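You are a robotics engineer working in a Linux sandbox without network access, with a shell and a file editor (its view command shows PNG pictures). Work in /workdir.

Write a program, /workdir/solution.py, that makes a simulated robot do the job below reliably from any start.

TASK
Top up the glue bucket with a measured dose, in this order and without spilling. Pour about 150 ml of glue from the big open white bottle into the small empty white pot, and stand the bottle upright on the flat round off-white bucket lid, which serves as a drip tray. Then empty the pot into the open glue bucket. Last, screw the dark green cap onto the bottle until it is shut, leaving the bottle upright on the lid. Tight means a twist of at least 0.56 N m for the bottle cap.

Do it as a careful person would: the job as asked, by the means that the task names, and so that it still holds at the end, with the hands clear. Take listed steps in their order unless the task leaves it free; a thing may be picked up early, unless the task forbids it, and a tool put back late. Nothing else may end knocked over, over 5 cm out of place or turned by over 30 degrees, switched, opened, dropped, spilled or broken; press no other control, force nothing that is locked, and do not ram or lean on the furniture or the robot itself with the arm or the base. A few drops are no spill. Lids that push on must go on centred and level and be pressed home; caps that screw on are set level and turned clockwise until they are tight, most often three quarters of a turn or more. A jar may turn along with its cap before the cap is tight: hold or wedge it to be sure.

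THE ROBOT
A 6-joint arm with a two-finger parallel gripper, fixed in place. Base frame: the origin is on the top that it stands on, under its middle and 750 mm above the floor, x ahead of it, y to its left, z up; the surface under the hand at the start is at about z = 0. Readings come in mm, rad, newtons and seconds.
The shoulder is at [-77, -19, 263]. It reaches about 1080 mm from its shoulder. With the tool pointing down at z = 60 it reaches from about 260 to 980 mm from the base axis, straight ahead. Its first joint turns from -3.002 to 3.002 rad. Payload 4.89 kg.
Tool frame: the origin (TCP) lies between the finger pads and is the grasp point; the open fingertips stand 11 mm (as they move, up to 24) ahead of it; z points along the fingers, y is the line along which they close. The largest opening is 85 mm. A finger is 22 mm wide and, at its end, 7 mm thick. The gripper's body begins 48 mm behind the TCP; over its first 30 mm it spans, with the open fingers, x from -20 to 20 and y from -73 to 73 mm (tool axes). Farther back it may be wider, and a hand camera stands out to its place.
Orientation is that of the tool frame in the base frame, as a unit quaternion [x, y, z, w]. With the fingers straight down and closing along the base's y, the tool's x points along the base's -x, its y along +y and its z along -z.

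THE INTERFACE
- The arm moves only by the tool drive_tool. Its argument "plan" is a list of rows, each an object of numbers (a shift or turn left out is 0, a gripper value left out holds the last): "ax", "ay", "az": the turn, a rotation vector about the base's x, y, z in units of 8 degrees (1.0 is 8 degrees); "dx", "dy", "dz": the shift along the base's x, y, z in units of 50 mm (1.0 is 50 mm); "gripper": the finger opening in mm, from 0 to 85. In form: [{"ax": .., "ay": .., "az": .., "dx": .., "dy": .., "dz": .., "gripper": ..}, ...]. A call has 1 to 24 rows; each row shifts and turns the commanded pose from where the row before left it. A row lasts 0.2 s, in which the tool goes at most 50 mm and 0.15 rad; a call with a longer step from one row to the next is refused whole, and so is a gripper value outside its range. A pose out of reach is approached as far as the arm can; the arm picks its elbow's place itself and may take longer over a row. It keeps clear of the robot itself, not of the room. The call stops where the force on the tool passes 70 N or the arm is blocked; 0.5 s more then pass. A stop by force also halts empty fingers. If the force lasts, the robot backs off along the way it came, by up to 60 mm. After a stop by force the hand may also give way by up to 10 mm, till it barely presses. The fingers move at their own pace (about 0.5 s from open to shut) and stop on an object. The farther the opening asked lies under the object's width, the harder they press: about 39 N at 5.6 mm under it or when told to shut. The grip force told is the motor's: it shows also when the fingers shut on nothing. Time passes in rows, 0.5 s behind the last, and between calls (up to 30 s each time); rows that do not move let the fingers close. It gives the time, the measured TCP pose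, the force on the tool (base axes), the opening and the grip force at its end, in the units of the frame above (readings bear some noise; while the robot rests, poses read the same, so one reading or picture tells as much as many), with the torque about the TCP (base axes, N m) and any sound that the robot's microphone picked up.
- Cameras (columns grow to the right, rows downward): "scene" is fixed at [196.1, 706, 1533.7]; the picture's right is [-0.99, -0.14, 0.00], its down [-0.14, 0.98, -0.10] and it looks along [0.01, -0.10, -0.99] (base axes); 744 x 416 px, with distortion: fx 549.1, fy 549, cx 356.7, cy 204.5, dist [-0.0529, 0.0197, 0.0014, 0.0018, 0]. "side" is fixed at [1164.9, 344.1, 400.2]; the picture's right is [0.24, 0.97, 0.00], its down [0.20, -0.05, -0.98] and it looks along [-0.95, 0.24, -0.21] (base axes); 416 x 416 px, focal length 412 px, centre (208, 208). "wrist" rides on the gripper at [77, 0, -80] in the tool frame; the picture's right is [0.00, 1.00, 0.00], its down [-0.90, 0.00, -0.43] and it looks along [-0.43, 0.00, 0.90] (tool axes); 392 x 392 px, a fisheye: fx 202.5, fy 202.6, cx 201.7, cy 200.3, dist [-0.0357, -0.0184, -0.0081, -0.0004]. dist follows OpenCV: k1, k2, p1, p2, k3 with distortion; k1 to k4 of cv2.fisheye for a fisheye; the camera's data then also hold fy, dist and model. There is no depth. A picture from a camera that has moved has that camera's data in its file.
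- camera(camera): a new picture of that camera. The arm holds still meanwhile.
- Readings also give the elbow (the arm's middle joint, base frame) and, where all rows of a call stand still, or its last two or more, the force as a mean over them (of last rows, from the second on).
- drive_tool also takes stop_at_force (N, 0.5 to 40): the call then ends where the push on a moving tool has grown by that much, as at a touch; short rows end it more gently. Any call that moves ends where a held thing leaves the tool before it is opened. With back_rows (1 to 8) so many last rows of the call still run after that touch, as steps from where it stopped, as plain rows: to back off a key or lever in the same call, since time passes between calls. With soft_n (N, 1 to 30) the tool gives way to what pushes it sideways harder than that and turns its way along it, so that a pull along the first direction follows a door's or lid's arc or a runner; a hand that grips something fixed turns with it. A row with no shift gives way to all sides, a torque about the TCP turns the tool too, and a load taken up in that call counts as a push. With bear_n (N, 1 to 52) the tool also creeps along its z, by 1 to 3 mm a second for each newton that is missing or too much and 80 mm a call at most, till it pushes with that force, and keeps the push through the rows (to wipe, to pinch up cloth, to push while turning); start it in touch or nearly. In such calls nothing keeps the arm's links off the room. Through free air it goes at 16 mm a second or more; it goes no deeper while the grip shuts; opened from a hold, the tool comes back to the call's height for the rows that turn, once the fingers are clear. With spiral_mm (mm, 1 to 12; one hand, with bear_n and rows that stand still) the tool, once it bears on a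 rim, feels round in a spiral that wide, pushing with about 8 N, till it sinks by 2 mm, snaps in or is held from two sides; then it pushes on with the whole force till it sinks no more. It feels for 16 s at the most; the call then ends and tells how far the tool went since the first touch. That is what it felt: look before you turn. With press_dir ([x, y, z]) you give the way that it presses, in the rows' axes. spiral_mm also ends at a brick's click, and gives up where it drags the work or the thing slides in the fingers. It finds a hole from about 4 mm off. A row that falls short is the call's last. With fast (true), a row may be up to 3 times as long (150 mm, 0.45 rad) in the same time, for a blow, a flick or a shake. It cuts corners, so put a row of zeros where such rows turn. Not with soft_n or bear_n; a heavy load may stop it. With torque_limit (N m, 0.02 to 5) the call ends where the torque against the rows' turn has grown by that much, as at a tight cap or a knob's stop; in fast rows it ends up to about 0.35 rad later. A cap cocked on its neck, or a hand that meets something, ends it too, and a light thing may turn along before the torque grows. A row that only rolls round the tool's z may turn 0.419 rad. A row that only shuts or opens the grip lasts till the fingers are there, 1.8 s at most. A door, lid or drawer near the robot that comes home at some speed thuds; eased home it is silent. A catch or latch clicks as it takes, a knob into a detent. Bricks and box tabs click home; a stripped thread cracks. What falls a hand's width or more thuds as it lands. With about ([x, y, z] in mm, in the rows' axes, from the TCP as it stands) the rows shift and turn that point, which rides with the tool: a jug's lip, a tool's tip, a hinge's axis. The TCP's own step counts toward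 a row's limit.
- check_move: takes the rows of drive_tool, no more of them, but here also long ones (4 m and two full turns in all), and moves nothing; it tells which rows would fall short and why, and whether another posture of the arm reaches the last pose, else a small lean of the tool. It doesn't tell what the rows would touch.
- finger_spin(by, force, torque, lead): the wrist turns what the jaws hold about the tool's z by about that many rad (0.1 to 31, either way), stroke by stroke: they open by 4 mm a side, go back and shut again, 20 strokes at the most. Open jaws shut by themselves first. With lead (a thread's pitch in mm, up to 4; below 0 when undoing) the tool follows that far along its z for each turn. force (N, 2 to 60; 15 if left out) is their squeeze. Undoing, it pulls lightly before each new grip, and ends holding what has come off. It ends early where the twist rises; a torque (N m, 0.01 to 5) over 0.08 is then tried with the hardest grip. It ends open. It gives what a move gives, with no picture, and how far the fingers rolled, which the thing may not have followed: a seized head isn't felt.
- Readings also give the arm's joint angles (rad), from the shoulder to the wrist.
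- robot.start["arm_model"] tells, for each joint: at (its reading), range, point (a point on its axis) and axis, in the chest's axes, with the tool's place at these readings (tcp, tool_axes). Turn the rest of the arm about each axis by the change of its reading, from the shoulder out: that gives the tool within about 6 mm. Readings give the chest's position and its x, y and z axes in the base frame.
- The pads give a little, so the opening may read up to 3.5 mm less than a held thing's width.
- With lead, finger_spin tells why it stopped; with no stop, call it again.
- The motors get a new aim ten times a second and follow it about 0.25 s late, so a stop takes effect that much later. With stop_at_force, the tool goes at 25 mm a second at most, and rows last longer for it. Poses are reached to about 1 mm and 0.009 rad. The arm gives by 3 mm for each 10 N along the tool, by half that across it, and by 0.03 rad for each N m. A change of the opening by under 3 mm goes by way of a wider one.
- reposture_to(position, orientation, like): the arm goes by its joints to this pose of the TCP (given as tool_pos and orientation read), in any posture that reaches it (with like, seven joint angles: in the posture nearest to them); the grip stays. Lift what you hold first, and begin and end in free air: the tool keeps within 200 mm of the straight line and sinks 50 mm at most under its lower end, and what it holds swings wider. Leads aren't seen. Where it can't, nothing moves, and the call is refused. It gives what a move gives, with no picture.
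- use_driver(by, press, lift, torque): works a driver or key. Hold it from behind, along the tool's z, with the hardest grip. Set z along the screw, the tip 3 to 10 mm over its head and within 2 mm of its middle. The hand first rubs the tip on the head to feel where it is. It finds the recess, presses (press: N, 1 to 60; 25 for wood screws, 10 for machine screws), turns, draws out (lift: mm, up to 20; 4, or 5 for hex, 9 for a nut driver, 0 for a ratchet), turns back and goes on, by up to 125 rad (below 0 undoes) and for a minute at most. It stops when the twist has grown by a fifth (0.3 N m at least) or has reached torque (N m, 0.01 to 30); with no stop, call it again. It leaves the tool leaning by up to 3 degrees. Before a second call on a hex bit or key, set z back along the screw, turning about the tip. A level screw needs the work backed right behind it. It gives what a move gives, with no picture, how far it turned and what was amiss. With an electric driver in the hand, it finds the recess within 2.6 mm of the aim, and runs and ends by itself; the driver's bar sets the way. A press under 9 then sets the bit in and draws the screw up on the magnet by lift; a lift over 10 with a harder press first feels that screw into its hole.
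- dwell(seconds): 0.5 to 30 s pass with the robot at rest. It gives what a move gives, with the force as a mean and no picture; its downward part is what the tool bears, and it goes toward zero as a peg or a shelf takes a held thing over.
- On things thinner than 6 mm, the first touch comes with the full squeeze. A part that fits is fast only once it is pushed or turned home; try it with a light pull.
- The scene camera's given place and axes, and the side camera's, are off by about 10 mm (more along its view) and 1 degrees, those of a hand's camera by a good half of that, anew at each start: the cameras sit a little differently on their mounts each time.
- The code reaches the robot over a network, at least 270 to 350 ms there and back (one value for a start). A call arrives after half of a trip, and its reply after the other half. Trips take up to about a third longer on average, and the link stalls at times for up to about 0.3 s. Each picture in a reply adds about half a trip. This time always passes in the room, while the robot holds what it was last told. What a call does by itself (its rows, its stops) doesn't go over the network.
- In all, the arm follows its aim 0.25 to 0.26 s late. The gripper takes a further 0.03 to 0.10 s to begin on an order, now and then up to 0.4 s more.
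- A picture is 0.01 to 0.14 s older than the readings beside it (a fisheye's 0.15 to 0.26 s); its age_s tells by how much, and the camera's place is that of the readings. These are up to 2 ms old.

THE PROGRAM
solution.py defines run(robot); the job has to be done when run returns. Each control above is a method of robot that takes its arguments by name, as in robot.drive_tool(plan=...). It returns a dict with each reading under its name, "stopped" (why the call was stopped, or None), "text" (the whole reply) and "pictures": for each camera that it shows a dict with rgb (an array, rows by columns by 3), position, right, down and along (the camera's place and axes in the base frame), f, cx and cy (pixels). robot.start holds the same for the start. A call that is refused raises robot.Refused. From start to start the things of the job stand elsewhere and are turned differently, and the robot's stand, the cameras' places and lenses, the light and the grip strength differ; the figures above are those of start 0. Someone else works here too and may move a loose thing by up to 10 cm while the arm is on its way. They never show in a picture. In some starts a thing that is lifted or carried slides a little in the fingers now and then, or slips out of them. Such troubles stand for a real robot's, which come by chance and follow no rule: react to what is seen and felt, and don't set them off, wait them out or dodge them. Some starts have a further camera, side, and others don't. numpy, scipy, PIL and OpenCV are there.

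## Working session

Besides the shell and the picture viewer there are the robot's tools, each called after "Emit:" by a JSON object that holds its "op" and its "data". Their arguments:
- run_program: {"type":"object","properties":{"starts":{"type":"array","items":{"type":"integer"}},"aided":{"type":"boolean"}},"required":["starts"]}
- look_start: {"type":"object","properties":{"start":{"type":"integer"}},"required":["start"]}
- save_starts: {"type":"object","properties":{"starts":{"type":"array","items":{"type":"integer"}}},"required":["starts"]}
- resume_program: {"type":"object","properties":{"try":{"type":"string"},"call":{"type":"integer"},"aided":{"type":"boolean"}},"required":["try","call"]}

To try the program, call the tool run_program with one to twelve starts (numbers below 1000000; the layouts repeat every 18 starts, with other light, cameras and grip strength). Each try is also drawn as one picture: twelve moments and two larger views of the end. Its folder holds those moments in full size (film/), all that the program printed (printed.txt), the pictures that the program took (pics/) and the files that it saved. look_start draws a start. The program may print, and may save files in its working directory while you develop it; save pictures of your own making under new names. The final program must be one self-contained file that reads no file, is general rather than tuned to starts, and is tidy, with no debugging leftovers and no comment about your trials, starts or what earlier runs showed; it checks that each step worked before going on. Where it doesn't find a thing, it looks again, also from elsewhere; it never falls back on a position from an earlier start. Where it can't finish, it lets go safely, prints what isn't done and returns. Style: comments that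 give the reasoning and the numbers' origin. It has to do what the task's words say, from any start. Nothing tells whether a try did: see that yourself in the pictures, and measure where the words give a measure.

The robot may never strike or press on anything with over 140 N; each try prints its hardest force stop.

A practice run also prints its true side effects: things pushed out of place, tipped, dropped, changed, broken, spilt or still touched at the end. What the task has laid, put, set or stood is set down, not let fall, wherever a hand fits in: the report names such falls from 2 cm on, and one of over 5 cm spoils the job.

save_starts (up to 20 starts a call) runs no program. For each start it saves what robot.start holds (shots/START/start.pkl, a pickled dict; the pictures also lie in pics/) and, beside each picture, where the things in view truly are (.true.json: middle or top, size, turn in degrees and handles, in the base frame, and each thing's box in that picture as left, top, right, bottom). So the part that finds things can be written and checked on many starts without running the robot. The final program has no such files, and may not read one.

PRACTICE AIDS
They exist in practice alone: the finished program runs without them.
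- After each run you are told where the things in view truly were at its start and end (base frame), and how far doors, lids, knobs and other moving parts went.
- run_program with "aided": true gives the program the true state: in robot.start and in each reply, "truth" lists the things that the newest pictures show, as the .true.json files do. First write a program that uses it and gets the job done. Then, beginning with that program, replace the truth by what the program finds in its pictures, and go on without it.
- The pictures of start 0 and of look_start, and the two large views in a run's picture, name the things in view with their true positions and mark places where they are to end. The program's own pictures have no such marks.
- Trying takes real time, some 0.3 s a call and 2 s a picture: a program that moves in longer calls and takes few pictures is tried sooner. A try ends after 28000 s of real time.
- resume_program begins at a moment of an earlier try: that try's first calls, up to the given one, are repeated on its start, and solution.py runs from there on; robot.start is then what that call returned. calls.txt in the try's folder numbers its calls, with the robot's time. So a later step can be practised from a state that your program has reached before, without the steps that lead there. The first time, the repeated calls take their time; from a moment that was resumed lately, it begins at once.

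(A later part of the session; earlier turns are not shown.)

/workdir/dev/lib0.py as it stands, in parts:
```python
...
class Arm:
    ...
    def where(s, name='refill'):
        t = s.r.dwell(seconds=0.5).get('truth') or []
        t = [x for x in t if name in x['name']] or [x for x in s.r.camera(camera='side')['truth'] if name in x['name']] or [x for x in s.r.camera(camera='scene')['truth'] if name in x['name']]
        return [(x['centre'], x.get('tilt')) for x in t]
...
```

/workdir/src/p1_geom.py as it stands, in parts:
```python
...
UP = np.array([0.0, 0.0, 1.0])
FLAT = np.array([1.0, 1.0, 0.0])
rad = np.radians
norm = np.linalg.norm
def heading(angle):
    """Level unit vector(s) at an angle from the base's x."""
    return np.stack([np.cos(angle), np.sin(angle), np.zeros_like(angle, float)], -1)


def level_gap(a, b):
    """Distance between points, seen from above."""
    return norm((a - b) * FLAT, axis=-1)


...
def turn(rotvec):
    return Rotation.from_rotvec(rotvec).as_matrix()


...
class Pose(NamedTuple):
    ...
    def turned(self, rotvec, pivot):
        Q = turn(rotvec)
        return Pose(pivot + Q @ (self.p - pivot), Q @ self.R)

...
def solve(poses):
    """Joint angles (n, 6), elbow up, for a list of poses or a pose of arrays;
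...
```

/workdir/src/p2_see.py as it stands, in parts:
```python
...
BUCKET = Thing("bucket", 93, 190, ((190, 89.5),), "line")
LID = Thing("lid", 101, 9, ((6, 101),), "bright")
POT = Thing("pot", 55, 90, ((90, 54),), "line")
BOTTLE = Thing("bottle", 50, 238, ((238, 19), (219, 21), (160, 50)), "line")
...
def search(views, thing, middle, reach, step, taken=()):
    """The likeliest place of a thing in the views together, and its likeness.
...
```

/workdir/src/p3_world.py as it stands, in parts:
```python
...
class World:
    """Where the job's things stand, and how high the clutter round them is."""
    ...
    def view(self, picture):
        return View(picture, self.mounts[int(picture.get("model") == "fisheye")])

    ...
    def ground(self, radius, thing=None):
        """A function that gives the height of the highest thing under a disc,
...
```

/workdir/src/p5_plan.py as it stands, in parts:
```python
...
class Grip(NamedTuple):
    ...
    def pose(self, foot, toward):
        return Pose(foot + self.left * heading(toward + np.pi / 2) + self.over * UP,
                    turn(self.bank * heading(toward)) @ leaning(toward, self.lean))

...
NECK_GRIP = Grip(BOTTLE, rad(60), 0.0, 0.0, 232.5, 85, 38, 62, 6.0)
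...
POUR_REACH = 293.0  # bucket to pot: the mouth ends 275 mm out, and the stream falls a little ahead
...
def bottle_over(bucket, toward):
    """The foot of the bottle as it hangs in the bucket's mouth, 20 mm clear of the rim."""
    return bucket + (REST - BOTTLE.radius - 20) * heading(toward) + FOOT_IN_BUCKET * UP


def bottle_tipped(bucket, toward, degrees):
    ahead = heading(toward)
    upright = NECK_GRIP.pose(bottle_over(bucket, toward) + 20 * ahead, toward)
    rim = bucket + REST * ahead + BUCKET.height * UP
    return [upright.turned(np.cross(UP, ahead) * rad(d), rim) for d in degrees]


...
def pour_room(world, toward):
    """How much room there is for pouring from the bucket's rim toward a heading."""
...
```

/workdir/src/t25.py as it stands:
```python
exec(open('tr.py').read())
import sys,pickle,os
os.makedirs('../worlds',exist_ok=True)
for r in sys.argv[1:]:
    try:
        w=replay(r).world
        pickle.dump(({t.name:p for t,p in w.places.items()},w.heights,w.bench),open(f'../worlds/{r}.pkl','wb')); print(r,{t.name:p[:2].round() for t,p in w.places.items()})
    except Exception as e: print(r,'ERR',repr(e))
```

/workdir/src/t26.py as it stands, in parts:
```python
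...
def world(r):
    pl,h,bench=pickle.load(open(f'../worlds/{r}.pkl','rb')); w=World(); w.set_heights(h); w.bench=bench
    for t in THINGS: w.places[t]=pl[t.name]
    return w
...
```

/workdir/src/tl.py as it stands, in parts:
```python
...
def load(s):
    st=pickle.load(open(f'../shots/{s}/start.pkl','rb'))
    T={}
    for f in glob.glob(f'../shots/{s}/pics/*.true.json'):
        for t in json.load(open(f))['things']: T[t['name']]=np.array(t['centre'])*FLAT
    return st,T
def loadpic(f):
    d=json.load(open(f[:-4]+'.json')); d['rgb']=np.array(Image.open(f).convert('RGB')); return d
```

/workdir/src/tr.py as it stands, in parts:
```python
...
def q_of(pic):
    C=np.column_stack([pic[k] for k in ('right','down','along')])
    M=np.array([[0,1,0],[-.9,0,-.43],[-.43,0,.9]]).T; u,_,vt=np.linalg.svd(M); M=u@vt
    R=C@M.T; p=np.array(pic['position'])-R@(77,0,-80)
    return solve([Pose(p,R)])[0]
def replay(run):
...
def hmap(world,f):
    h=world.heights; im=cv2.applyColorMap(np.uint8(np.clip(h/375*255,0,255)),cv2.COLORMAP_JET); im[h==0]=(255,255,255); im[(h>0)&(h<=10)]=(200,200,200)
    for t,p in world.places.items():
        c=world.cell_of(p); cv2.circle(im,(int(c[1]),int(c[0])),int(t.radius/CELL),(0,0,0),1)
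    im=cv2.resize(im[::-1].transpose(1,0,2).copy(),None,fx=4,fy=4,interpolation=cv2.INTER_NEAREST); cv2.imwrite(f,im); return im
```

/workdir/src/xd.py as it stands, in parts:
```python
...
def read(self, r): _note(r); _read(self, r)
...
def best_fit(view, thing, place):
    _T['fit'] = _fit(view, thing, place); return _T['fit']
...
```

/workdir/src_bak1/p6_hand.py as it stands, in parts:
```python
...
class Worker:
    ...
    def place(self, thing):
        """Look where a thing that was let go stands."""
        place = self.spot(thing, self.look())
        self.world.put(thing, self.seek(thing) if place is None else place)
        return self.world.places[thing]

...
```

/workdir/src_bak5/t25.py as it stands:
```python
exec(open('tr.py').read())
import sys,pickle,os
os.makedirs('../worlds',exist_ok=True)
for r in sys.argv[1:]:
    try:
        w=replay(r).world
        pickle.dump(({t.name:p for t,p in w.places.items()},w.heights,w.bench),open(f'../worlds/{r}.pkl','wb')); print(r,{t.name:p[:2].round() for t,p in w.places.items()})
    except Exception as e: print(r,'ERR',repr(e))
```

```bash
cd /workdir; grep -n -B6 -A8 -m1 "left the tool" runs/050_start112/printed.txt | cut -c1-170; echo; grep -E "^Trouble|^Look|^Poured|left the tool" runs/050_start{111,108,115}/printed.txt | cut -c6-170; echo; grep -v "spot\|truth" runs/050_start14/printed.txt | cut -c1-150 | sed -n 8,62p
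```

```text
74-# 118 go<settle<grasp 1  p [236.4 608.4 241.7] F [ 0.3 -0.9  0.6] T [-0.04  0.02 -0.03] w 85.1 q6 0.55 
75-# 119 grip<grasp<take 1  p [236.5 608.4 241.8] F [-0.2 -0.5  0.2] T [ 0.03 -0.01  0.  ] w 38.5 q6 0.55 
76-# 121 move_held<carry<carry_up 3  p [236.4 607.  266.9] F [-0.1 -0.1  0.8] T [ 0.02 -0.02  0.  ] w 0.0 q6 0.55 
77-Trouble while trying to pour 150 ml into the pot: the bottle has slipped.
78-#    truth {}
79-#    truth {}
80:# 122 retreat<release<let_go 2  p [236.3 607.  267. ] F [-0.2 -0.4  0.2] T [ 0.02  0.01 -0.01] w 0.0 q6 0.55 STOP stopped in row 1: the held thing left the tool; the c
81-# 124 retreat<release<let_go 2  p [237.8 608.8 307.9] F [ 0.   0.2 -0.1] T [0.   0.   0.01] w 0.0 q6 0.56 
82-# 125 grip<release<let_go 1  p [237.8 608.8 308.2] F [ 0.   0.2 -0.1] T [0.01 0.01 0.03] w 85.0 q6 0.55 
83-# 127 retreat<release<let_go 5  p [332.1 599.  362.8] F [ 0.1  0.2 -0.6] T [0.02 0.02 0.01] w 85.0 q6 0.47 
84-#      spot bottle fish [234.9 608.    9. ] d [-2.9 -0.6] sh 0.98 r 18.3 ok 
85-# 129 travel_to<travel<approach 3  p [330.6 617.2 294.7] F [-0.9  0.4 -0.2] T [0.03 0.03 0.01] w 85.0 q6 0.36 
86-#      spot lid fish [281.1 620.2   0. ] d [ 0.7 -0.5] sh 0.40 r 102.2 no 
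87-#      spot lid scene [280.9 619.2   0. ] d [ 0.6 -1.5] sh 0.87 r 101.5 ok 
88-#      spot bucket fish [269.3 321.5   0. ] d [0.4 0.2] sh 0.46 r 93.3 no 

050_start111/printed.txt:# 88 move_held<carry<carry_up 5  p [199.1 771.7 268.3] F [-0.1 -0.6 -0.5] T [-0.03  0.02  0.02] w 0.0 q6 0.80 STOP stopped in row 5: the hel
050_start111/printed.txt:Trouble while trying to pour 150 ml into the pot: stopped in row 5: the held thing left the tool; the commanded pose is now the measured one
050_start111/printed.txt:Poured 150 ml.
050_start111/printed.txt:# 279 move_held<carry<stand_bottle 37  p [278.8 621.  268.1] F [ 0.3 -0.3  0.3] T [-0.02 -0.02 -0.01] w 0.0 q6 0.58 STOP stopped in row 13: 
050_start111/printed.txt:Trouble while trying to stand the bottle on the lid: stopped in row 13: the held thing left the tool; the commanded pose is now the measured
050_start111/printed.txt:# 514 retreat<tighten_cap<close_bottle 9  p [280.2 618.4 275.9] F [-0.3  0.1  0.4] T [ 0.01  0.   -0.01] w 23.6 q6 -1.35 STOP stopped in row
050_start108/printed.txt:Poured 159 ml.
050_start108/printed.txt:# 471 retreat<tighten_cap<close_bottle 9  p [289.7 656.8 275.7] F [-0.3  1.2  0. ] T [ 0.01 -0.03 -0.01] w 23.7 q6 -1.77 STOP stopped in row
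050_start108/printed.txt:Trouble while trying to screw the cap on tight: a fingertip is sliding off the cap.
050_start108/printed.txt:# 515 retreat<tighten_cap<close_bottle 9  p [289.3 658.2 275.1] F [-0.6 -0.6  1.2] T [-0.05  0.01 -0.02] w 24.3 q6 1.71 STOP stopped in row 
050_start115/printed.txt:Poured 146 ml.
050_start115/printed.txt:# 492 retreat<tighten_cap<close_bottle 9  p [290.4 562.3 274.9] F [-0.5 -0.1  2.1] T [-0.03  0.02 -0.04] w 24.1 q6 -1.46 STOP stopped in row

# 41 travel_to<travel<approach 27  p [499.  678.3 159.9] F [-0.8 -0.4 -0.8] T [-0.01 -0.01  0.05] w 36.2 q6 -1.09 
# 44 go<settle<approach 3  p [524.5 649.6 120.1] F [-0.1 -0.5  0.4] T [0.02 0.04 0.01] w 36.2 q6 -1.15 
# 46 go<settle<approach 1  p [526.1 651.2 121. ] F [-0.2 -0.4  0.1] T [-0.01  0.    0.02] w 36.2 q6 -1.17 
# 48 go<settle<approach 1  p [526.1 652.2 121. ] F [-0.5  0.2 -0.1] T [ 0.    0.06 -0.07] w 36.2 q6 -1.17 
# 49 go<settle<approach 1  p [526.  651.4 120.9] F [0.7 0.2 0.2] T [ 0.    0.   -0.01] w 36.2 q6 -1.15 
# 52 touch<grasp<take 4 {'stop_at_force': 6} p [554.6 625.3  82.7] F [-0.5 -1.2  0.4] T [-0.04  0.03  0.01] w 36.2 q6 -1.22 
# 53 go<settle<grasp 1  p [554.6 625.2  82.6] F [-0.2  0.1  0. ] T [-0.01 -0.01 -0.01] w 36.2 q6 -1.22 
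# 54 go<settle<grasp 1  p [554.1 624.   82.4] F [-0.1  0.3 -0.4] T [-0.03  0.02 -0.01] w 36.2 q6 -1.22 
# 55 grip<grasp<take 1  p [553.5 624.4  82.6] F [-0.2  0.2  0.7] T [0.03 0.03 0.  ] w 9.0 q6 -1.22 
# 60 move_held<carry<fetch_pot 19  p [338.2 528.9 100.9] F [ 0.8  0.  -0.4] T [ 0.    0.01 -0.01] w 9.0 q6 -0.47 
# 62 touch<set_down<fetch_pot 9 {'stop_at_force': 4} p [338.  528.5  82.8] F [ 0.7 -0.2  0.8] T [ 0.02 -0.03 -0.03] w 8.5 q6 -0.47 STOP stopped in row
# 63 go<set_down<fetch_pot 1  p [337.9 528.6  82.6] F [-1.2 -1.2  5.4] T [ 0.03 -0.01 -0.02] w 8.5 q6 -0.47 
# 65 grip<release<set_down 1  p [337.9 528.7  82.7] F [0.2 0.1 0.4] T [ 0.02  0.03 -0.05] w 36.2 q6 -0.47 
# 67 retreat<release<set_down 5  p [315.6 602.3 159.5] F [-1.  -0.6  0.1] T [ 0.04  0.   -0.01] w 36.2 q6 -0.40 
# 72 travel_to<travel<approach 16  p [130.4 680.4 289.6] F [-0.7 -0.1  0.3] T [-0.01 -0.01 -0.01] w 85.4 q6 0.45 
# 76 go<settle<approach 3  p [ 88.1 664.7 261.3] F [-0.8 -0.4  0.1] T [0.03 0.03 0.  ] w 85.4 q6 0.48 
# 77 go<settle<approach 1  p [ 83.7 664.7 259.4] F [-0.5 -0.1  0.8] T [ 0.01  0.02 -0.02] w 85.4 q6 0.49 
# 78 go<settle<approach 1  p [ 83.5 663.8 259.1] F [-0.3 -0.5 -0.1] T [-0.01 -0.01 -0.03] w 85.4 q6 0.49 
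# 79 go<settle<approach 1  p [ 84.2 663.5 259.2] F [-0.1 -0.5  0.1] T [-0.03 -0.05  0.03] w 85.4 q6 0.47 
# 82 touch<grasp<take 4 {'stop_at_force': 6} p [ 37.  649.3 230.4] F [ 0.4  0.5 -0.3] T [-0.02 -0.02  0.  ] w 85.4 q6 0.52 
# 83 go<settle<grasp 1  p [ 37.  649.6 230.8] F [-0.1  0.1  0. ] T [0.01 0.01 0.03] w 85.4 q6 0.52 
# 84 go<settle<grasp 1  p [ 39.7 651.2 233.1] F [ 0.  -0.3  0.6] T [ 0.01 -0.03 -0.04] w 85.4 q6 0.52 
# 86 grip<grasp<take 1  p [ 39.9 650.8 233.1] F [ 0.2 -1.   0. ] T [-0.01 -0.01  0.01] w 39.1 q6 0.52 
# 92 move_held<carry<carry_up 21  p [156.6 467.5 268.2] F [ -1.2   0.1 -12.1] T [ 0.02  0.03 -0.02] w 37.4 q6 0.53 
# 94 touch<carry_up<fill_pot 8 {'stop_at_force': 4} p [157.9 467.4 245.4] F [  0.7   0.3 -11.8] T [-0.02  0.02  0.01] w 37.4 q6 0.53 
# 95 go<carry_up<fill_pot 1  p [157.2 467.2 267. ] F [ -0.8  -0.2 -12. ] T [0.02 0.05 0.01] w 37.4 q6 0.53 
# 104 move_held<carry<carry_up 31  p [277.2 284.4 458.9] F [  0.    0.  -11.5] T [-0.03 -0.08 -0.01] w 37.4 q6 1.68 
# 108 touch<fill_pot<insist 6 {'stop_at_force': 6} p [277.  285.1 371.9] F [  0.6  -0.6 -11.9] T [ 0.01 -0.01  0.01] w 37.4 q6 1.69 
# 110 go<settle<fill_pot 1  p [277.1 285.3 371.9] F [  0.4   0.1 -11.6] T [0.02 0.05 0.  ] w 37.4 q6 1.69 
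# 110 go<settle<fill_pot 1  p [275.4 285.8 371.5] F [ -0.8   0.2 -11.1] T [0.02 0.03 0.  ] w 37.4 q6 1.69 
# 141 rest 30 [  0.     0.03 -11.46] [0.   0.01 0.02] 37.4
# TIP peak 89.37 brink 84.90 poured 0.0
# 143 move_held<carry<tip_bottle 3  p [283.9 303.6 372.5] F [  0.   -0.1 -12. ] T [ 0.02 -0.02 -0.01] w 37.4 q6 2.04 
# 147 move_held<carry<tip_bottle 12  p [342.7 433.8 358.4] F [-2.9 -4.7 -6.7] T [ 0.12  0.11 -0.1 ] w 37.4 q6 2.68 
# 152 move_held<carry<tip_bottle 24  p [371.9 503.4 278.6] F [-1.  -0.2 -0.4] T [-0.07  0.01 -0.06] w 37.3 q6 2.83 
# 158 move_held<back_out<tip_bottle 22  p [283.4 303.8 373.2] F [-0.2 -1.2 -9.6] T [-0.02  0.05  0.04] w 37.3 q6 2.03 
# 159 grip<tip_bottle<dose 1  p [283.1 304.3 373.9] F [ 0.1 -0.1 -2. ] T [-0.01  0.   -0.04] w 50.2 q6 2.04 
# 160 grip<tip_bottle<dose 1  p [283.1 304.3 373.7] F [-0. -0. -0.] T [ 0.   -0.02  0.02] w 0.1 q6 2.04 
Trouble while trying to pour 150 ml into the pot: INJECTED.
# 163 retreat<release<let_go 2  p [282.7 303.6 413.2] F [-0.8  0.3 -0.7] T [-0.03 -0.02 -0.03] w 0.1 q6 2.03 
# 164 grip<release<let_go 1  p [282.8 303.7 413.1] F [-0.1  0.  -0.1] T [-0.01  0.02 -0.02] w 85.3 q6 2.02 
# 166 retreat<release<let_go 5  p [262.8 256.6 443.2] F [ 0.4  0.1 -0.9] T [0.02 0.03 0.04] w 85.3 q6 0.62 STOP the arm fell short
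# 167 retreat<release<let_go 2  p [262.8 256.3 444.9] F [-0.6  0.1  0.1] T [ 0.02  0.   -0.01] w 85.3 q6 0.63 STOP the arm fell short
# 168 retreat<release<let_go 2  p [262.9 256.1 445.9] F [-0.1  0.7 -0.3] T [ 0.01 -0.01  0.05] w 85.3 q6 0.63 STOP the arm fell short
# 174 travel_to<travel<approach 19  p [340.9 297.9 297.1] F [-0.8  1.  -0.2] T [-0.01 -0.02  0.05] w 85.3 q6 0.07 
# 177 go<approach<take 1  p [341.2 297.6 297.7] F [-0.1  0.1 -0.2] T [0.01 0.02 0.02] w 85.3 q6 0.07 
Trouble while trying to pour 150 ml into the pot: the bottle isn't where it was.
# 180 travel_to<travel<approach 5  p [376.8 354.  299.2] F [-1.  -0.4  0.2] T [ 0.03 -0.01  0.01] w 85.3 q6 -0.09 
# 184 go<approach<take 1  p [376.9 354.1 299. ] F [ 0.1 -0.  -0. ] T [0. 0. 0.] w 85.3 q6 -0.09 
Looking for the bottle from elsewhere.
# 188 travel_to<travel<seek 15  p [373.1 301.5 446.2] F [ 0.7 -0.4  0. ] T [ 0.01 -0.05 -0.04] w 85.3 q6 1.18 
# 196 travel_to<travel<seek 25  p [314.3 346.4 446.1] F [ 0.5  0.  -0.7] T [ 0.02  0.02 -0.02] w 85.3 q6 -1.81 
# 199 travel_to<travel<seek 4  p [314.6 347.7 537.5] F [ 0.4 -0.2 -0.2] T [ 0.   -0.03 -0.01] w 85.3 q6 -1.80 
# 208 travel_to<travel<seek 25  p [369.9 300.8 536.8] F [-0.1  0.   0. ] T [-0.02 -0.01  0.02] w 85.3 q6 1.17 
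# 211 travel_to<travel<seek 4  p [368.6 302.8 645.9] F [-0.3 -0.3 -0.1] T [-0.01 -0.01  0.02] w 85.3 q6 1.19 
```

View /workdir/runs/050_start14/film.png

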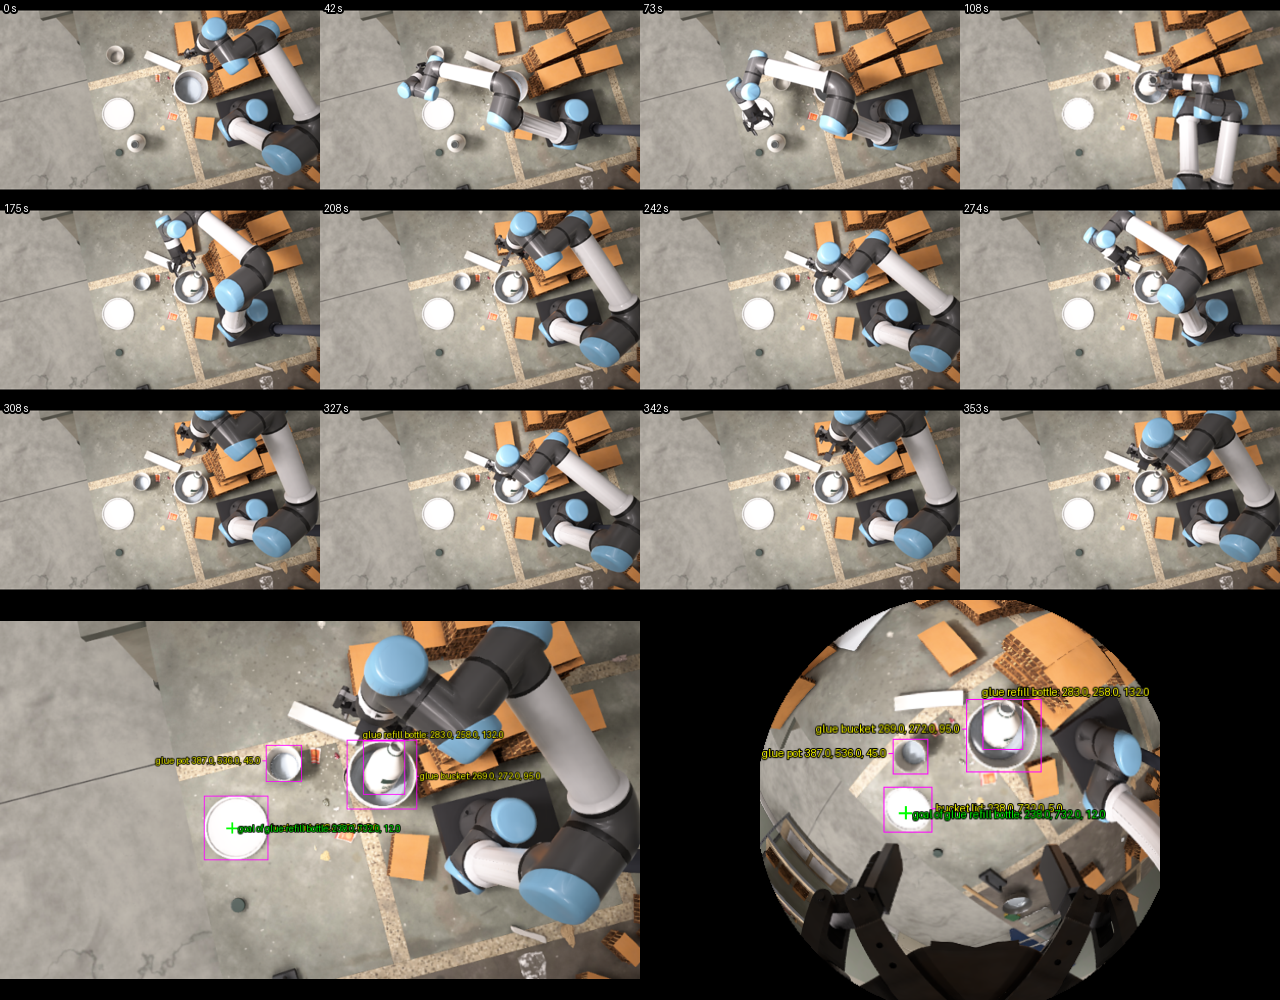

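```bash
cd /workdir; grep -v "spot\|truth\|settle\|travel_to\|retreat" runs/050_start112/printed.txt | cut -c1-150 | sed -n 6,62p
```

```text
# 63 go<set_down<fetch_pot 1  p [ 71.7 517.4  85.4] F [ 0.2 -0.4  4.6] T [ 0.02 -0.01  0.  ] w 8.3 q6 -0.84 
# 65 grip<release<set_down 1  p [ 71.5 517.5  85.8] F [0.2 0.  0.3] T [ 0.   -0.02  0.  ] w 36.1 q6 -0.84 
# 85 touch<grasp<take 4 {'stop_at_force': 6} p [223.2 822.3 232. ] F [1.  0.5 0.5] T [-0.03 -0.01 -0.01] w 85.5 q6 1.21 
# 89 grip<grasp<take 1  p [224.1 820.7 232.5] F [-0.3 -1.1  0.2] T [ 0.06 -0.02  0.01] w 39.1 q6 1.22 
# 94 move_held<carry<carry_up 21  p [239.8 608.  266. ] F [  0.7  -0.4 -11.5] T [ 0.02 -0.04  0.01] w 36.3 q6 0.55 
# 95 touch<carry_up<fill_pot 4 {'stop_at_force': 4} p [239.7 608.  258.8] F [-0.4  0.4 -8.6] T [0.04 0.03 0.02] w 36.3 q6 0.54 STOP stopped in row 4: 
Trouble while trying to pour 150 ml into the pot: the bottle has slid down in the fingers.
# 97 move_held<back_out<let_go 1  p [238.  608.6 266.4] F [ -0.9  -0.7 -11.1] T [-0.01  0.   -0.01] w 36.3 q6 0.55 
# 99 touch<set_down<let_go 15 {'stop_at_force': 4} p [238.4 609.3 258.8] F [ 0.3 -0.5 -9.4] T [ 0.05 -0.06  0.01] w 36.3 q6 0.55 STOP stopped in row 5
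# 100 go<set_down<let_go 1  p [239.4 608.8 258.9] F [-0.7 -0.3 -5.6] T [ 0.05  0.03 -0.01] w 36.3 q6 0.55 
# 102 grip<release<set_down 1  p [239.4 609.5 259.6] F [-0.2  0.  -1.7] T [-0.01 -0.02 -0.03] w 85.1 q6 0.55 
# 116 touch<grasp<take 4 {'stop_at_force': 6} p [238.  608.3 240.4] F [-0.8 -0.1 -0.9] T [-0.02 -0.02 -0.01] w 85.1 q6 0.53 
# 119 grip<grasp<take 1  p [236.5 608.4 241.8] F [-0.2 -0.5  0.2] T [ 0.03 -0.01  0.  ] w 38.5 q6 0.55 
# 121 move_held<carry<carry_up 3  p [236.4 607.  266.9] F [-0.1 -0.1  0.8] T [ 0.02 -0.02  0.  ] w 0.0 q6 0.55 
Trouble while trying to pour 150 ml into the pot: the bottle has slipped.
# 125 grip<release<let_go 1  p [237.8 608.8 308.2] F [ 0.   0.2 -0.1] T [0.01 0.01 0.03] w 85.0 q6 0.55 
# 140 touch<grasp<take 4 {'stop_at_force': 6} p [235.3 608.1 242.1] F [-0.4  0.3  0.7] T [ 0.01  0.03 -0.03] w 85.0 q6 0.43 
# 144 grip<grasp<take 1  p [235.3 608.  242.2] F [-0.2  0.1  0.2] T [ 0.   -0.04  0.01] w 38.6 q6 0.44 
# 153 move_held<carry<carry_up 32  p [260.  335.  457.7] F [  0.7   0.1 -11.5] T [-0.05  0.02  0.01] w 36.6 q6 0.72 
# 158 touch<fill_pot<insist 6 {'stop_at_force': 6} p [257.9 335.1 371.9] F [ -0.4   0.6 -11.8] T [-0.02  0.04 -0.01] w 36.6 q6 0.72 
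# 190 rest 30 [  0.02   0.03 -11.47] [0.03 0.05 0.01] 36.6
# TIP peak 89.37 brink 84.90 poured 0.0
# 192 move_held<carry<tip_bottle 3  p [248.4 351.2 371.9] F [ -0.7  -0.7 -10.9] T [ 0.    0.03 -0.02] w 36.6 q6 0.78 
# 195 move_held<carry<tip_bottle 12  p [166.7 466.7 356.8] F [ 5.1 -5.8 -6.5] T [-0.11 -0.05  0.01] w 36.6 q6 1.90 
# 201 move_held<carry<tip_bottle 24  p [121.8 529.3 279.4] F [ 1.5 -1.2 -2. ] T [0.1  0.05 0.04] w 36.6 q6 2.29 
# 206 move_held<back_out<tip_bottle 22  p [247.9 350.5 371.7] F [  1.2  -0.1 -10.2] T [-0.07 -0.14  0.01] w 36.6 q6 0.78 
# 208 go<dose<fill_pot 3  p [260.1 335.1 372.1] F [  0.2  -0.2 -10.4] T [ 0.01 -0.01  0.02] w 36.6 q6 0.71 
# 209 rest 1 [  0.06   0.13 -10.23] [ 0.01 -0.02 -0.01] 36.6
# 240 rest 30 [ -0.02   0.03 -10.24] [ 0.01 -0.03 -0.03] 36.6
# TIP peak 89.80 brink 85.31 poured 90.8
# 242 move_held<carry<tip_bottle 3  p [248.8 350.3 371.7] F [ -0.3   0.1 -10.6] T [0.01 0.06 0.02] w 36.6 q6 0.77 
# 245 move_held<carry<tip_bottle 12  p [166.8 468.  356.5] F [ 2.1 -4.2 -4.9] T [-0.12  0.14 -0.1 ] w 36.6 q6 1.90 
# 251 move_held<carry<tip_bottle 24  p [123.1 529.7 278.7] F [ 2.6 -2.4 -2.1] T [0.14 0.   0.01] w 36.6 q6 2.29 
# 255 move_held<back_out<tip_bottle 22  p [219.9 392.4 379.5] F [ 0.1  0.  -0.3] T [-0.01 -0.03 -0.02] w 0.0 q6 1.27 STOP stopped in row 20: the held 
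Trouble while trying to pour 150 ml into the pot: stopped in row 20: the held thing left the tool; the commanded pose is now the measured one.
# 259 grip<release<let_go 1  p [218.7 391.6 419.4] F [-0.   0.2  0.4] T [-0.02 -0.01  0.03] w 84.8 q6 1.27 
# 268 go<approach<take 1  p [363.6 331.7 297.1] F [ 0.2 -0.1  0. ] T [ 0.   -0.02  0.01] w 84.8 q6 0.09 
Looking for the bottle from elsewhere.
Trouble while trying to pour 150 ml into the pot: the bottle isn't where it was.
# 313 go<approach<take 1  p [367.7 328.5 296.4] F [-0.2  0.1 -0.1] T [0.03 0.04 0.01] w 84.8 q6 0.08 
Looking for the bottle from elsewhere.
Trouble while trying to pour 150 ml into the pot: the bottle isn't to be seen standing anywhere near.
# 359 go<approach<take 1  p [368.1 328.6 295.6] F [-0.3  0.   0.3] T [ 0.01 -0.02  0.02] w 84.8 q6 0.09 
Looking for the bottle from elsewhere.
Trouble while trying to pour 150 ml into the pot: the bottle isn't to be seen standing anywhere near.
# 404 go<approach<take 1  p [368.9 328.3 296.3] F [ 0.2 -0.1  0.1] T [-0.03  0.   -0.01] w 84.8 q6 0.09 
Looking for the bottle from elsewhere.
Trouble while trying to pour 150 ml into the pot: the bottle isn't where it was.
# 430 go<approach<take 1  p [373.6 299.8 298.2] F [0.4 0.2 0. ] T [ 0.02  0.02 -0.02] w 84.8 q6 0.18 
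Trouble while trying to pour 150 ml into the pot: the bottle isn't where it was.
# 435 go<approach<take 1  p [421.4 287.7 295.4] F [-0.1  0.  -0.1] T [ 0.01  0.03 -0.02] w 84.8 q6 0.15 
Trouble while trying to pour 150 ml into the pot: the bottle isn't where it was.
# 441 go<approach<take 1  p [375.1 322.3 295.8] F [ 0.3  0.1 -0.2] T [ 0.   -0.01 -0.02] w 84.8 q6 0.20 
Trouble while trying to pour 150 ml into the pot: the bottle isn't where it was.
# 447 go<approach<take 1  p [406.7 295.4 296.8] F [-0.1 -0.2  0. ] T [ 0.05 -0.02 -0.03] w 84.8 q6 0.17 
Looking for the bottle from elsewhere.
Trouble while trying to pour 150 ml into the pot: the bottle isn't to be seen standing anywhere near.
```

```bash
cd /workdir; for s in 112 14 1 3; do ls runs/050_start$s/pics/*wrist.png | tail -8 | head -3; done > /tmp/l; for s in 047_start111; do ls runs/$s/pics/*wrist.png | sed -n '18,20p'; done >> /tmp/l; python - <<'E'
import cv2,numpy as np
fs=open('/tmp/l').read().split()
ims=[cv2.resize(cv2.imread(f)[60:300,80:320],None,fx=1.25,fy=1.25,interpolation=cv2.INTER_CUBIC) for f in fs]
im=np.hstack([np.vstack(ims[k:k+3]) for k in range(0,15,3)])
cv2.imwrite('/tmp/m.png',im)
E
cat /tmp/l | tr '\n' ' '
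```

```text
runs/050_start112/pics/270_wrist.png runs/050_start112/pics/274_wrist.png runs/050_start112/pics/278_wrist.png runs/050_start14/pics/182_wrist.png runs/050_start14/pics/186_wrist.png runs/050_start14/pics/190_wrist.png runs/050_start1/pics/132_wrist.png runs/050_start1/pics/135_wrist.png runs/050_start1/pics/137_wrist.png runs/050_start3/pics/170_wrist.png runs/050_start3/pics/174_wrist.png runs/050_start3/pics/178_wrist.png runs/047_start111/pics/086_wrist.png runs/047_start111/pics/089_wrist.png runs/047_start111/pics/093_wrist.png 
```

View /tmp/m.png

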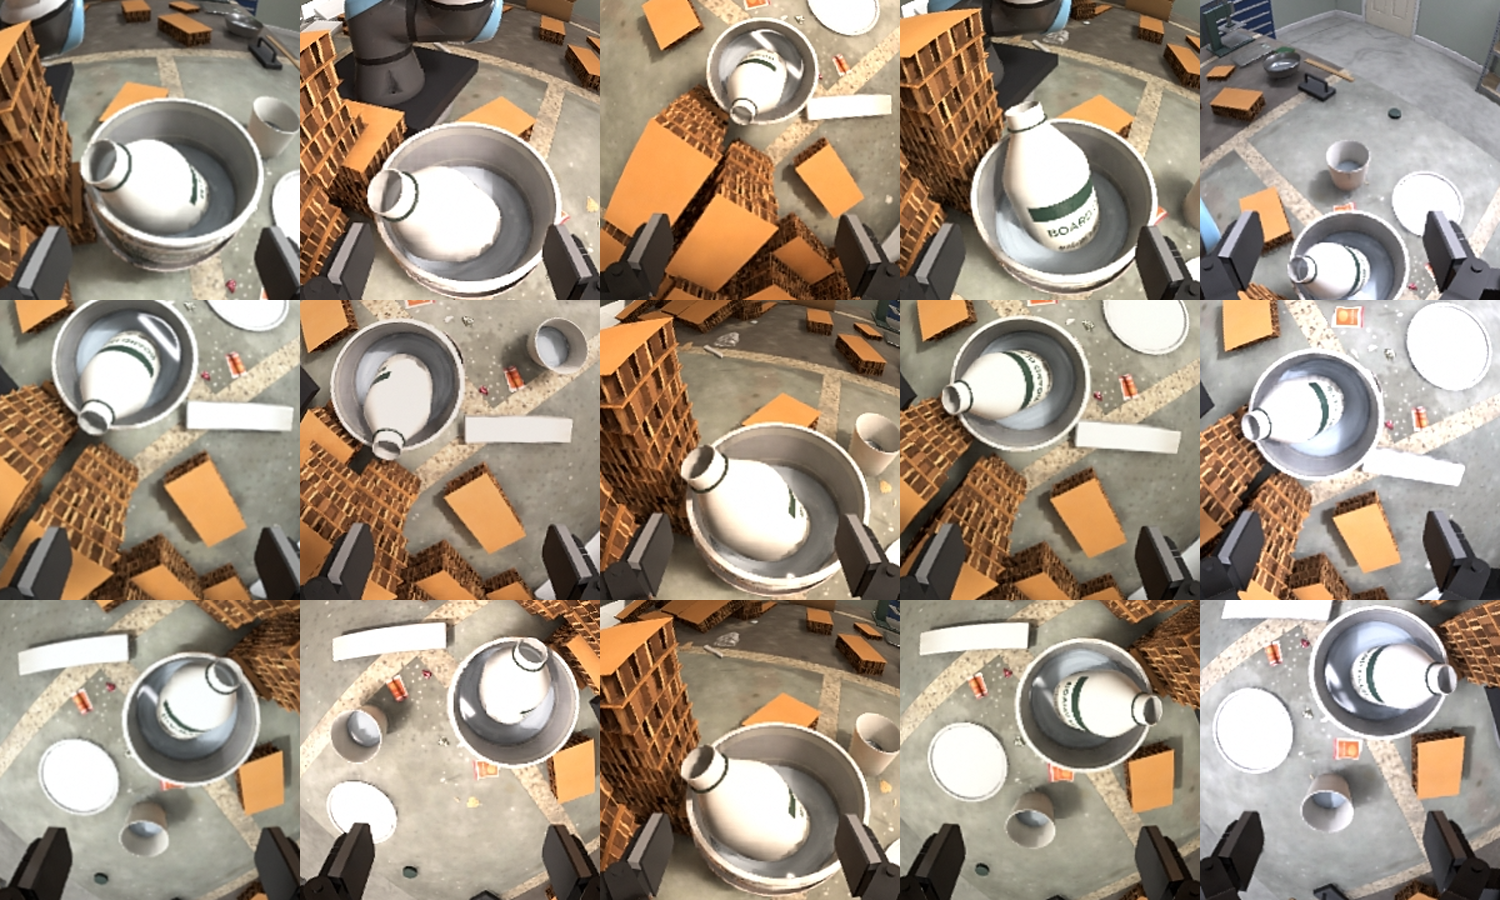

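```bash
cd /workdir/src; cat > t27.py <<'E'
exec(open('tr.py').read())
import copy,pickle,time
def tilted(v,rv,pivot):
    u=copy.copy(v); u.place,u.axes=Pose(v.place,v.axes).turned(-rv,pivot); return u
def lean_of(b,m):
    o=(m-b)*FLAT; return np.cross(UP,o/norm(o))*np.arcsin(np.clip((norm(o)-37)/78,0,0.42))
TRUE={'050_start112':(281,306,134),'050_start14':(283,258,132),'050_start1':(719,-18,130),'050_start3':(259,306,131),'047_start111':None}
for r in TRUE:
    w=replay(r).world; b=w.places[BUCKET]
    fs=sorted(glob.glob(f'../runs/{r}/pics/*wrist.png'))
    fs=fs[-14:] if r[1]=='5' else fs[15:24]
    V=[]
    for f in fs:
        p=loadpic(f)
        for k in ('position','right','down','along'): p[k]=np.array(p[k])
        V.append(w.view(p))
    pickle.dump(([v.picture for v in V],w.mounts,{t.name:p for t,p in w.places.items()},w.heights,w.bench),open(f'../worlds/lean_{r}.pk','wb'))
    top=[v for v in V if 500<v.place[2]<560][:2]
    t0=time.time(); res=[]
    for psi in rad(np.arange(0,360,20)):
        m=b+62*heading(psi)+249*UP; rv=lean_of(b,m)
        f,s=search([tilted(v,rv,m) for v in top],BOTTLE,m-238*UP,20,2)
        res.append((s,np.degrees(psi),m+turn(rv)@(f+238*UP-m)))
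    res.sort(key=lambda x:-x[0]); print(r,b,len(top),[(round(float(s),2),round(p),m.round()) for s,p,m in res[:4]],'%.1fs'%(time.time()-t0))
    m=res[0][2]
    for it in range(3):
        rv=lean_of(b,m); A=np.zeros((3,3)); B=np.zeros(3); out=[]
        for v in V:
            u=tilted(v,rv,m); f,s=search([u],BOTTLE,m-238*UP,10,1.5); fit=best_fit(u,BOTTLE,f)
            out.append('%d:%.2f/%.2f/%.1f'%(v.place[2],s,fit.share,fit.radius))
            if fit.share>.6 and s>.3:
                d=m+turn(rv)@(fit.place+238*UP-m)-v.place; d/=norm(d); P=np.eye(3)-np.outer(d,d); A+=P; B+=P@v.place
        m=np.linalg.solve(A,B)
    print('   mouth',m,'rho %.0f tilt %.0f'%(level_gap(m,b),np.degrees(norm(rv))),'centre',m-119*turn(rv)@UP,TRUE[r]); print('   ',' '.join(out))
E
python t27.py
```

```text
050_start112 [268.9 321.4   0. ] 2 [(0.42, 300, array([308., 256., 244.])), (0.36, 0, array([316., 309., 254.])), (0.34, 340, array([318., 300., 252.])), (0.33, 320, array([308., 264., 247.]))] 0.6s
   mouth [307.  254.1 237.6] rho 77 tilt 25 centre [282.4 297.6 129.6] (281, 306, 134)
    393:0.46/0.63/18.3 393:0.47/0.61/18.4 393:0.47/0.59/17.3 393:0.46/0.61/17.3 393:0.46/0.63/17.3 394:0.48/0.64/18.4 394:0.47/0.70/18.5 516:0.52/0.78/17.6 519:0.51/0.84/18.1 608:0.49/0.67/18.3 607:0.49/0.82/17.9 718:0.44/0.80/17.9 718:0.42/0.86/18.0 718:0.44/0.88/18.1
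050_start14 [268.4 270.2   0. ] 2 [(0.43, 320, array([325., 225., 245.])), (0.35, 340, array([326., 229., 247.])), (0.29, 20, array([319., 274., 253.])), (0.28, 40, array([305., 295., 255.]))] 0.6s
   mouth [326.4 222.3 236.7] rho 75 tilt 25 centre [287.8 254.1 128.7] (283, 258, 132)
    529:0.53/0.81/18.3 618:0.49/0.82/18.2 619:0.47/0.83/18.0 728:0.44/0.84/18.1 728:0.44/0.82/18.2 404:0.49/0.67/18.4 404:0.48/0.63/18.3 529:0.51/0.80/18.2 530:0.56/0.87/18.3 619:0.51/0.82/18.2 618:0.53/0.69/18.4 730:0.48/0.74/18.2 729:0.45/0.87/18.1 729:0.45/0.87/18.1
050_start1 [713.7 -37.    0. ] 2 [(0.44, 60, array([748.,  28., 245.])), (0.34, 80, array([744.,  24., 248.])), (0.32, 100, array([709.,   7., 255.])), (0.24, 40, array([749.,  19., 249.]))] 0.5s
   mouth [748.3  29.7 235. ] rho 75 tilt 25 centre [725.3 -14.7 127. ] (719, -18, 130)
    407:0.44/0.62/18.1 407:0.45/0.60/18.1 533:0.50/0.81/17.9 535:0.54/0.83/17.9 624:0.46/0.87/18.2 625:0.47/0.86/18.0 625:0.47/0.86/18.1 405:0.42/0.59/17.1 405:0.44/0.60/17.3 532:0.50/0.82/18.3 537:0.54/0.86/18.0 626:0.49/0.81/17.7 622:0.45/0.73/17.6 622:0.45/0.76/17.4
050_start3 [268.2 322.    0. ] 2 [(0.33, 240, array([234., 257., 245.])), (0.28, 260, array([241., 272., 252.])), (0.25, 200, array([225., 297., 253.])), (0.23, 220, array([236., 276., 252.]))] 0.5s
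   mouth [232.5 256.5 237. ] rho 75 tilt 25 centre [256.4 300.4 129. ] (259, 306, 131)
    616:0.44/0.81/18.0 616:0.53/0.87/18.0 727:0.45/0.82/17.9 729:0.36/0.79/18.3 729:0.36/0.81/18.3 404:0.31/0.53/18.2 404:0.32/0.44/18.1 526:0.50/0.86/18.0 527:0.46/0.86/18.1 615:0.48/0.82/18.1 619:0.51/0.82/17.8 727:0.44/0.69/19.0 726:0.45/0.84/18.0 726:0.43/0.82/17.9
047_start111 [269.  320.8   0. ] 2 [(0.32, 240, array([232., 263., 247.])), (0.3, 220, array([232., 265., 248.])), (0.27, 200, array([224., 297., 253.])), (0.26, 180, array([222., 309., 254.]))] 0.6s
   mouth [231.7 258.3 235.2] rho 73 tilt 25 centre [257.3 301.2 127.2] None
    485:0.04/0.00/19.0 488:0.03/0.00/19.0 583:0.44/0.71/18.6 529:0.48/0.81/18.0 530:0.47/0.74/18.1 617:0.47/0.83/18.1 618:0.49/0.90/18.4 730:0.39/0.77/18.2 398:0.31/0.71/18.1
```

```bash
cd /workdir/src; python t25.py 050_start7 050_start115 050_start14 >/dev/null; cat > t28.py <<'E'
exec(open('t26.py').read().split("if __name__")[0])
ims=[]
for r in sys.argv[1:]:
    w=world(r); b=w.places[BUCKET]; print(r)
    for d in np.arange(45,60,1.5):
        t=rad(d); s=(b+POUR_REACH*heading(t))[None]
        q=solve([NECK_GRIP.pose(bottle_over(b,t)+80*UP,t)]+bottle_tipped(b,t,np.linspace(0,94,24)))
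        print(d,s[0,:2].round(),[w.ground(k,POT)(s)[0] for k in (45,53,60,68)],'lidgap %.0f'%(level_gap(s[0],w.places[LID])-156),'room %.0f'%pour_room(w,t),'leap %.2f'%abs(np.diff(q,axis=0)).max(),np.nanmin(q,0).round(2),np.nanmax(q,0).round(2))
    ims.append(cv2.resize(hmap(w,'/tmp/h.png')[290:510,130:350],None,fx=2,fy=2,interpolation=cv2.INTER_NEAREST))
cv2.imwrite('/tmp/m.png',np.hstack(ims))
E
python t28.py 050_start7 050_start115 | cut -c1-170
```

```text
050_start7
45.0 [475. 479.] [np.float64(30.0), np.float64(30.0), np.float64(30.0), np.float64(30.0)] lidgap 46 room -1000 leap 0.49 [ 0.  -1.1  1.1  1.2  0.9  2.7] [0.7 0.7 2.8 2.9 
46.5 [470. 485.] [np.float64(30.0), np.float64(30.0), np.float64(30.0), np.float64(30.0)] lidgap 39 room -1000 leap 0.51 [-0.  -1.1  1.1  1.2  0.9  2.6] [0.7 0.7 2.8 2.8 
48.0 [464. 490.] [np.float64(30.0), np.float64(30.0), np.float64(30.0), np.float64(30.0)] lidgap 32 room -1000 leap 0.53 [-0.1 -1.1  1.1  1.2  0.8  2.6] [0.7 0.7 2.8 2.8 
49.5 [458. 495.] [np.float64(30.0), np.float64(30.0), np.float64(30.0), np.float64(30.0)] lidgap 24 room 14 leap 0.56 [-0.1 -1.1  1.1  1.2  0.8  2.5] [0.7 0.7 2.8 2.8 1.7
51.0 [452. 500.] [np.float64(30.0), np.float64(30.0), np.float64(30.0), np.float64(30.0)] lidgap 17 room 15 leap 0.58 [-0.1 -1.2  1.1  1.2  0.7  2.5] [0.7 0.7 2.8 2.8 1.7
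52.5 [446. 505.] [np.float64(30.0), np.float64(30.0), np.float64(30.0), np.float64(30.0)] lidgap 10 room 15 leap 0.61 [-0.2 -1.2  1.1  1.2  0.7  2.4] [0.7 0.7 2.8 2.7 1.7
54.0 [440. 509.] [np.float64(30.0), np.float64(30.0), np.float64(30.0), np.float64(30.0)] lidgap 2 room 15 leap 0.63 [-0.2 -1.2  1.1  1.2  0.7  2.3] [0.8 0.7 2.8 2.7 1.7 
55.5 [434. 514.] [np.float64(30.0), np.float64(30.0), np.float64(30.0), np.float64(30.0)] lidgap -5 room 16 leap 0.65 [-0.2 -1.2  1.1  1.2  0.6  2.2] [0.8 0.7 2.7 2.7 1.7
57.0 [428. 518.] [np.float64(9.0), np.float64(9.0), np.float64(30.0), np.float64(30.0)] lidgap -12 room 17 leap 0.66 [-0.3 -1.2  1.1  1.2  0.6  2.1] [0.8 0.7 2.7 2.6 1.7 
58.5 [421. 522.] [np.float64(9.0), np.float64(9.0), np.float64(9.0), np.float64(30.0)] lidgap -20 room 17 leap 0.68 [-0.3 -1.2  1.1  1.3  0.6  2.1] [0.8 0.7 2.7 2.6 1.7 3
050_start115
45.0 [475. 479.] [np.float64(0.0), np.float64(30.0), np.float64(30.0), np.float64(30.0)] lidgap 47 room -1000 leap 0.49 [ 0.  -1.1  1.1  1.2  0.9  2.7] [0.7 0.7 2.8 2.9 1
46.5 [470. 484.] [np.float64(0.0), np.float64(0.0), np.float64(0.0), np.float64(30.0)] lidgap 39 room -1000 leap 0.52 [-0.  -1.1  1.1  1.2  0.9  2.6] [0.7 0.7 2.8 2.8 1.6
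48.0 [464. 490.] [np.float64(0.0), np.float64(0.0), np.float64(0.0), np.float64(30.0)] lidgap 32 room -1000 leap 0.54 [-0.1 -1.1  1.1  1.2  0.8  2.6] [0.7 0.7 2.8 2.8 1.6
49.5 [458. 495.] [np.float64(0.0), np.float64(0.0), np.float64(0.0), np.float64(30.0)] lidgap 25 room 14 leap 0.56 [-0.1 -1.1  1.1  1.2  0.8  2.5] [0.7 0.7 2.8 2.8 1.7 3.
51.0 [452. 499.] [np.float64(0.0), np.float64(0.0), np.float64(0.0), np.float64(0.0)] lidgap 18 room 15 leap 0.59 [-0.1 -1.2  1.1  1.2  0.7  2.4] [0.7 0.7 2.8 2.7 1.7 3. 
52.5 [446. 504.] [np.float64(0.0), np.float64(0.0), np.float64(0.0), np.float64(9.0)] lidgap 10 room 15 leap 0.61 [-0.2 -1.2  1.1  1.2  0.7  2.4] [0.7 0.7 2.8 2.7 1.7 3. 
54.0 [440. 509.] [np.float64(0.0), np.float64(0.0), np.float64(9.0), np.float64(9.0)] lidgap 3 room 15 leap 0.63 [-0.2 -1.2  1.1  1.2  0.7  2.3] [0.8 0.7 2.8 2.7 1.7 3. ]
55.5 [434. 513.] [np.float64(0.0), np.float64(9.0), np.float64(9.0), np.float64(9.0)] lidgap -4 room 16 leap 0.65 [-0.2 -1.2  1.1  1.2  0.6  2.2] [0.8 0.7 2.7 2.7 1.7 3. 
57.0 [428. 518.] [np.float64(9.0), np.float64(9.0), np.float64(9.0), np.float64(9.0)] lidgap -12 room 17 leap 0.67 [-0.3 -1.2  1.1  1.3  0.6  2.1] [0.8 0.7 2.7 2.6 1.7 3.
58.5 [421. 522.] [np.float64(9.0), np.float64(9.0), np.float64(9.0), np.float64(9.0)] lidgap -19 room 17 leap 0.68 [-0.3 -1.2  1.1  1.3  0.6  2.1] [0.8 0.7 2.7 2.6 1.7 3.
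```

View /tmp/m.png

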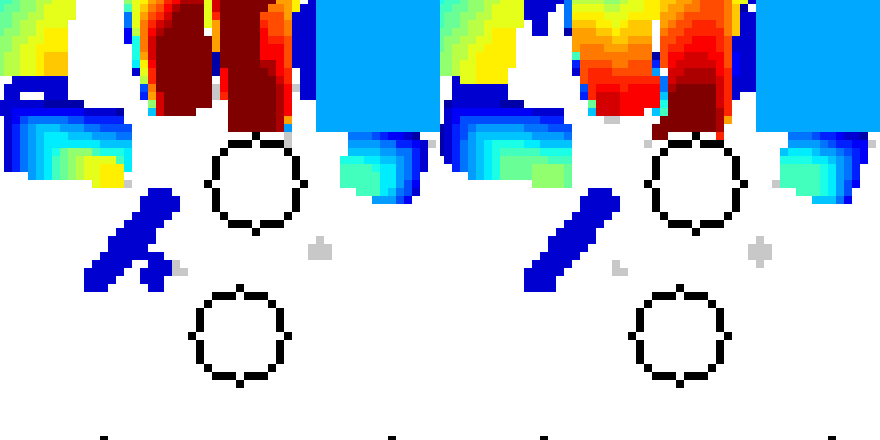

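```bash
cd /workdir/src; cat > t29.py <<'E'
exec(open('tr.py').read())
import sys,pickle
for r in sys.argv[1:]:
    try: w=replay(r).world
    except Exception as e: print(r,'ERR'); continue
    f=np.ma.masked_invalid(w.foam); f=np.where(f.count(0)>1,np.ma.median(f,0).filled(0),0)
    pickle.dump((f,{t.name:p for t,p in w.places.items()},w.heights),open(f'../worlds/foam_{r}.pk','wb'))
E
(echo 050_start7 050_start14 050_start1 050_start3; for s in 108 109 110 111 112 113 114 115 116 117 118 119; do echo 047_start$s; done; echo 046_start14 046_start15 046_start17 046_start2 029_start16 028_start12 028_start13) | xargs -P2 -n4 python t29.py; cat > t30.py <<'E'
exec(open('tr.py').read())
import pickle
ims=[];w=World()
for g in sorted(glob.glob('../worlds/foam_*')):
    f,pl,h=pickle.load(open(g,'rb'))
    lab=ndimage.label((h==30)&(f>.25))[0]; k=np.bincount(lab.ravel())[1:].argmax()+1; c=np.array(ndimage.center_of_mass(lab==k)).astype(int)
    v=f[lab==k]; print(g[15:-3],(lab==k).sum(),np.percentile(v,[10,50,75,90]).round(2).tolist())
    im=cv2.applyColorMap(np.uint8(np.clip(f*255,0,255)),cv2.COLORMAP_JET)[c[0]-12:c[0]+12,c[1]-12:c[1]+12]
    ims.append(cv2.resize(im,None,fx=7,fy=7,interpolation=cv2.INTER_NEAREST))
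ims+=[ims[0]*0]*(-len(ims)%8)
cv2.imwrite('/tmp/m.png',np.vstack([np.hstack(ims[k:k+8]) for k in range(0,len(ims),8)]))
E
python t30.py
```

```text
028_start12 76 [0.39, 0.5, 0.52, 0.67]
028_start13 63 [0.41, 0.54, 0.55, 0.57]
029_start16 64 [0.39, 0.6, 0.62, 0.65]
046_start14 67 [0.36, 0.53, 0.54, 0.57]
046_start15 60 [0.4, 0.49, 0.56, 0.57]
046_start17 60 [0.4, 0.47, 0.53, 0.53]
046_start2 64 [0.34, 0.42, 0.45, 0.46]
047_start108 72 [0.3, 0.4, 0.59, 0.62]
047_start109 60 [0.44, 0.47, 0.53, 0.58]
047_start110 63 [0.34, 0.46, 0.48, 0.5]
047_start111 64 [0.35, 0.45, 0.49, 0.52]
047_start112 67 [0.39, 0.59, 0.6, 0.61]
047_start113 71 [0.29, 0.5, 0.57, 0.6]
047_start114 68 [0.33, 0.49, 0.49, 0.5]
047_start115 62 [0.39, 0.55, 0.57, 0.59]
047_start116 61 [0.47, 0.55, 0.6, 0.62]
047_start117 119 [0.3, 0.39, 0.51, 0.59]
047_start118 70 [0.34, 0.61, 0.63, 0.64]
047_start119 74 [0.31, 0.49, 0.53, 0.57]
050_start1 62 [0.48, 0.66, 0.67, 0.72]
050_start14 64 [0.38, 0.5, 0.54, 0.58]
050_start3 76 [0.31, 0.65, 0.69, 0.73]
050_start7 76 [0.28, 0.36, 0.43, 0.46]Traceback (most recent call last):
  File "/workdir/src/t30.py", line 11, in <module>
    cv2.imwrite('/tmp/m.png',np.vstack([np.hstack(ims[k:k+8]) for k in range(0,len(ims),8)]))
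                                        ~~~~~~~~~^^^^^^^^^^^^
    return _nx.concatenate(arrs, 1, dtype=dtype, casting=casting)
           ~~~~~~~~~~~~~~~^^^^^^^^^^^^^^^^^^^^^^^^^^^^^^^^^^^^^^^
ValueError: all the input array dimensions except for the concatenation axis must match exactly, but along dimension 0, the array at index 0 has size 161 and the array at index 1 has size 168
```

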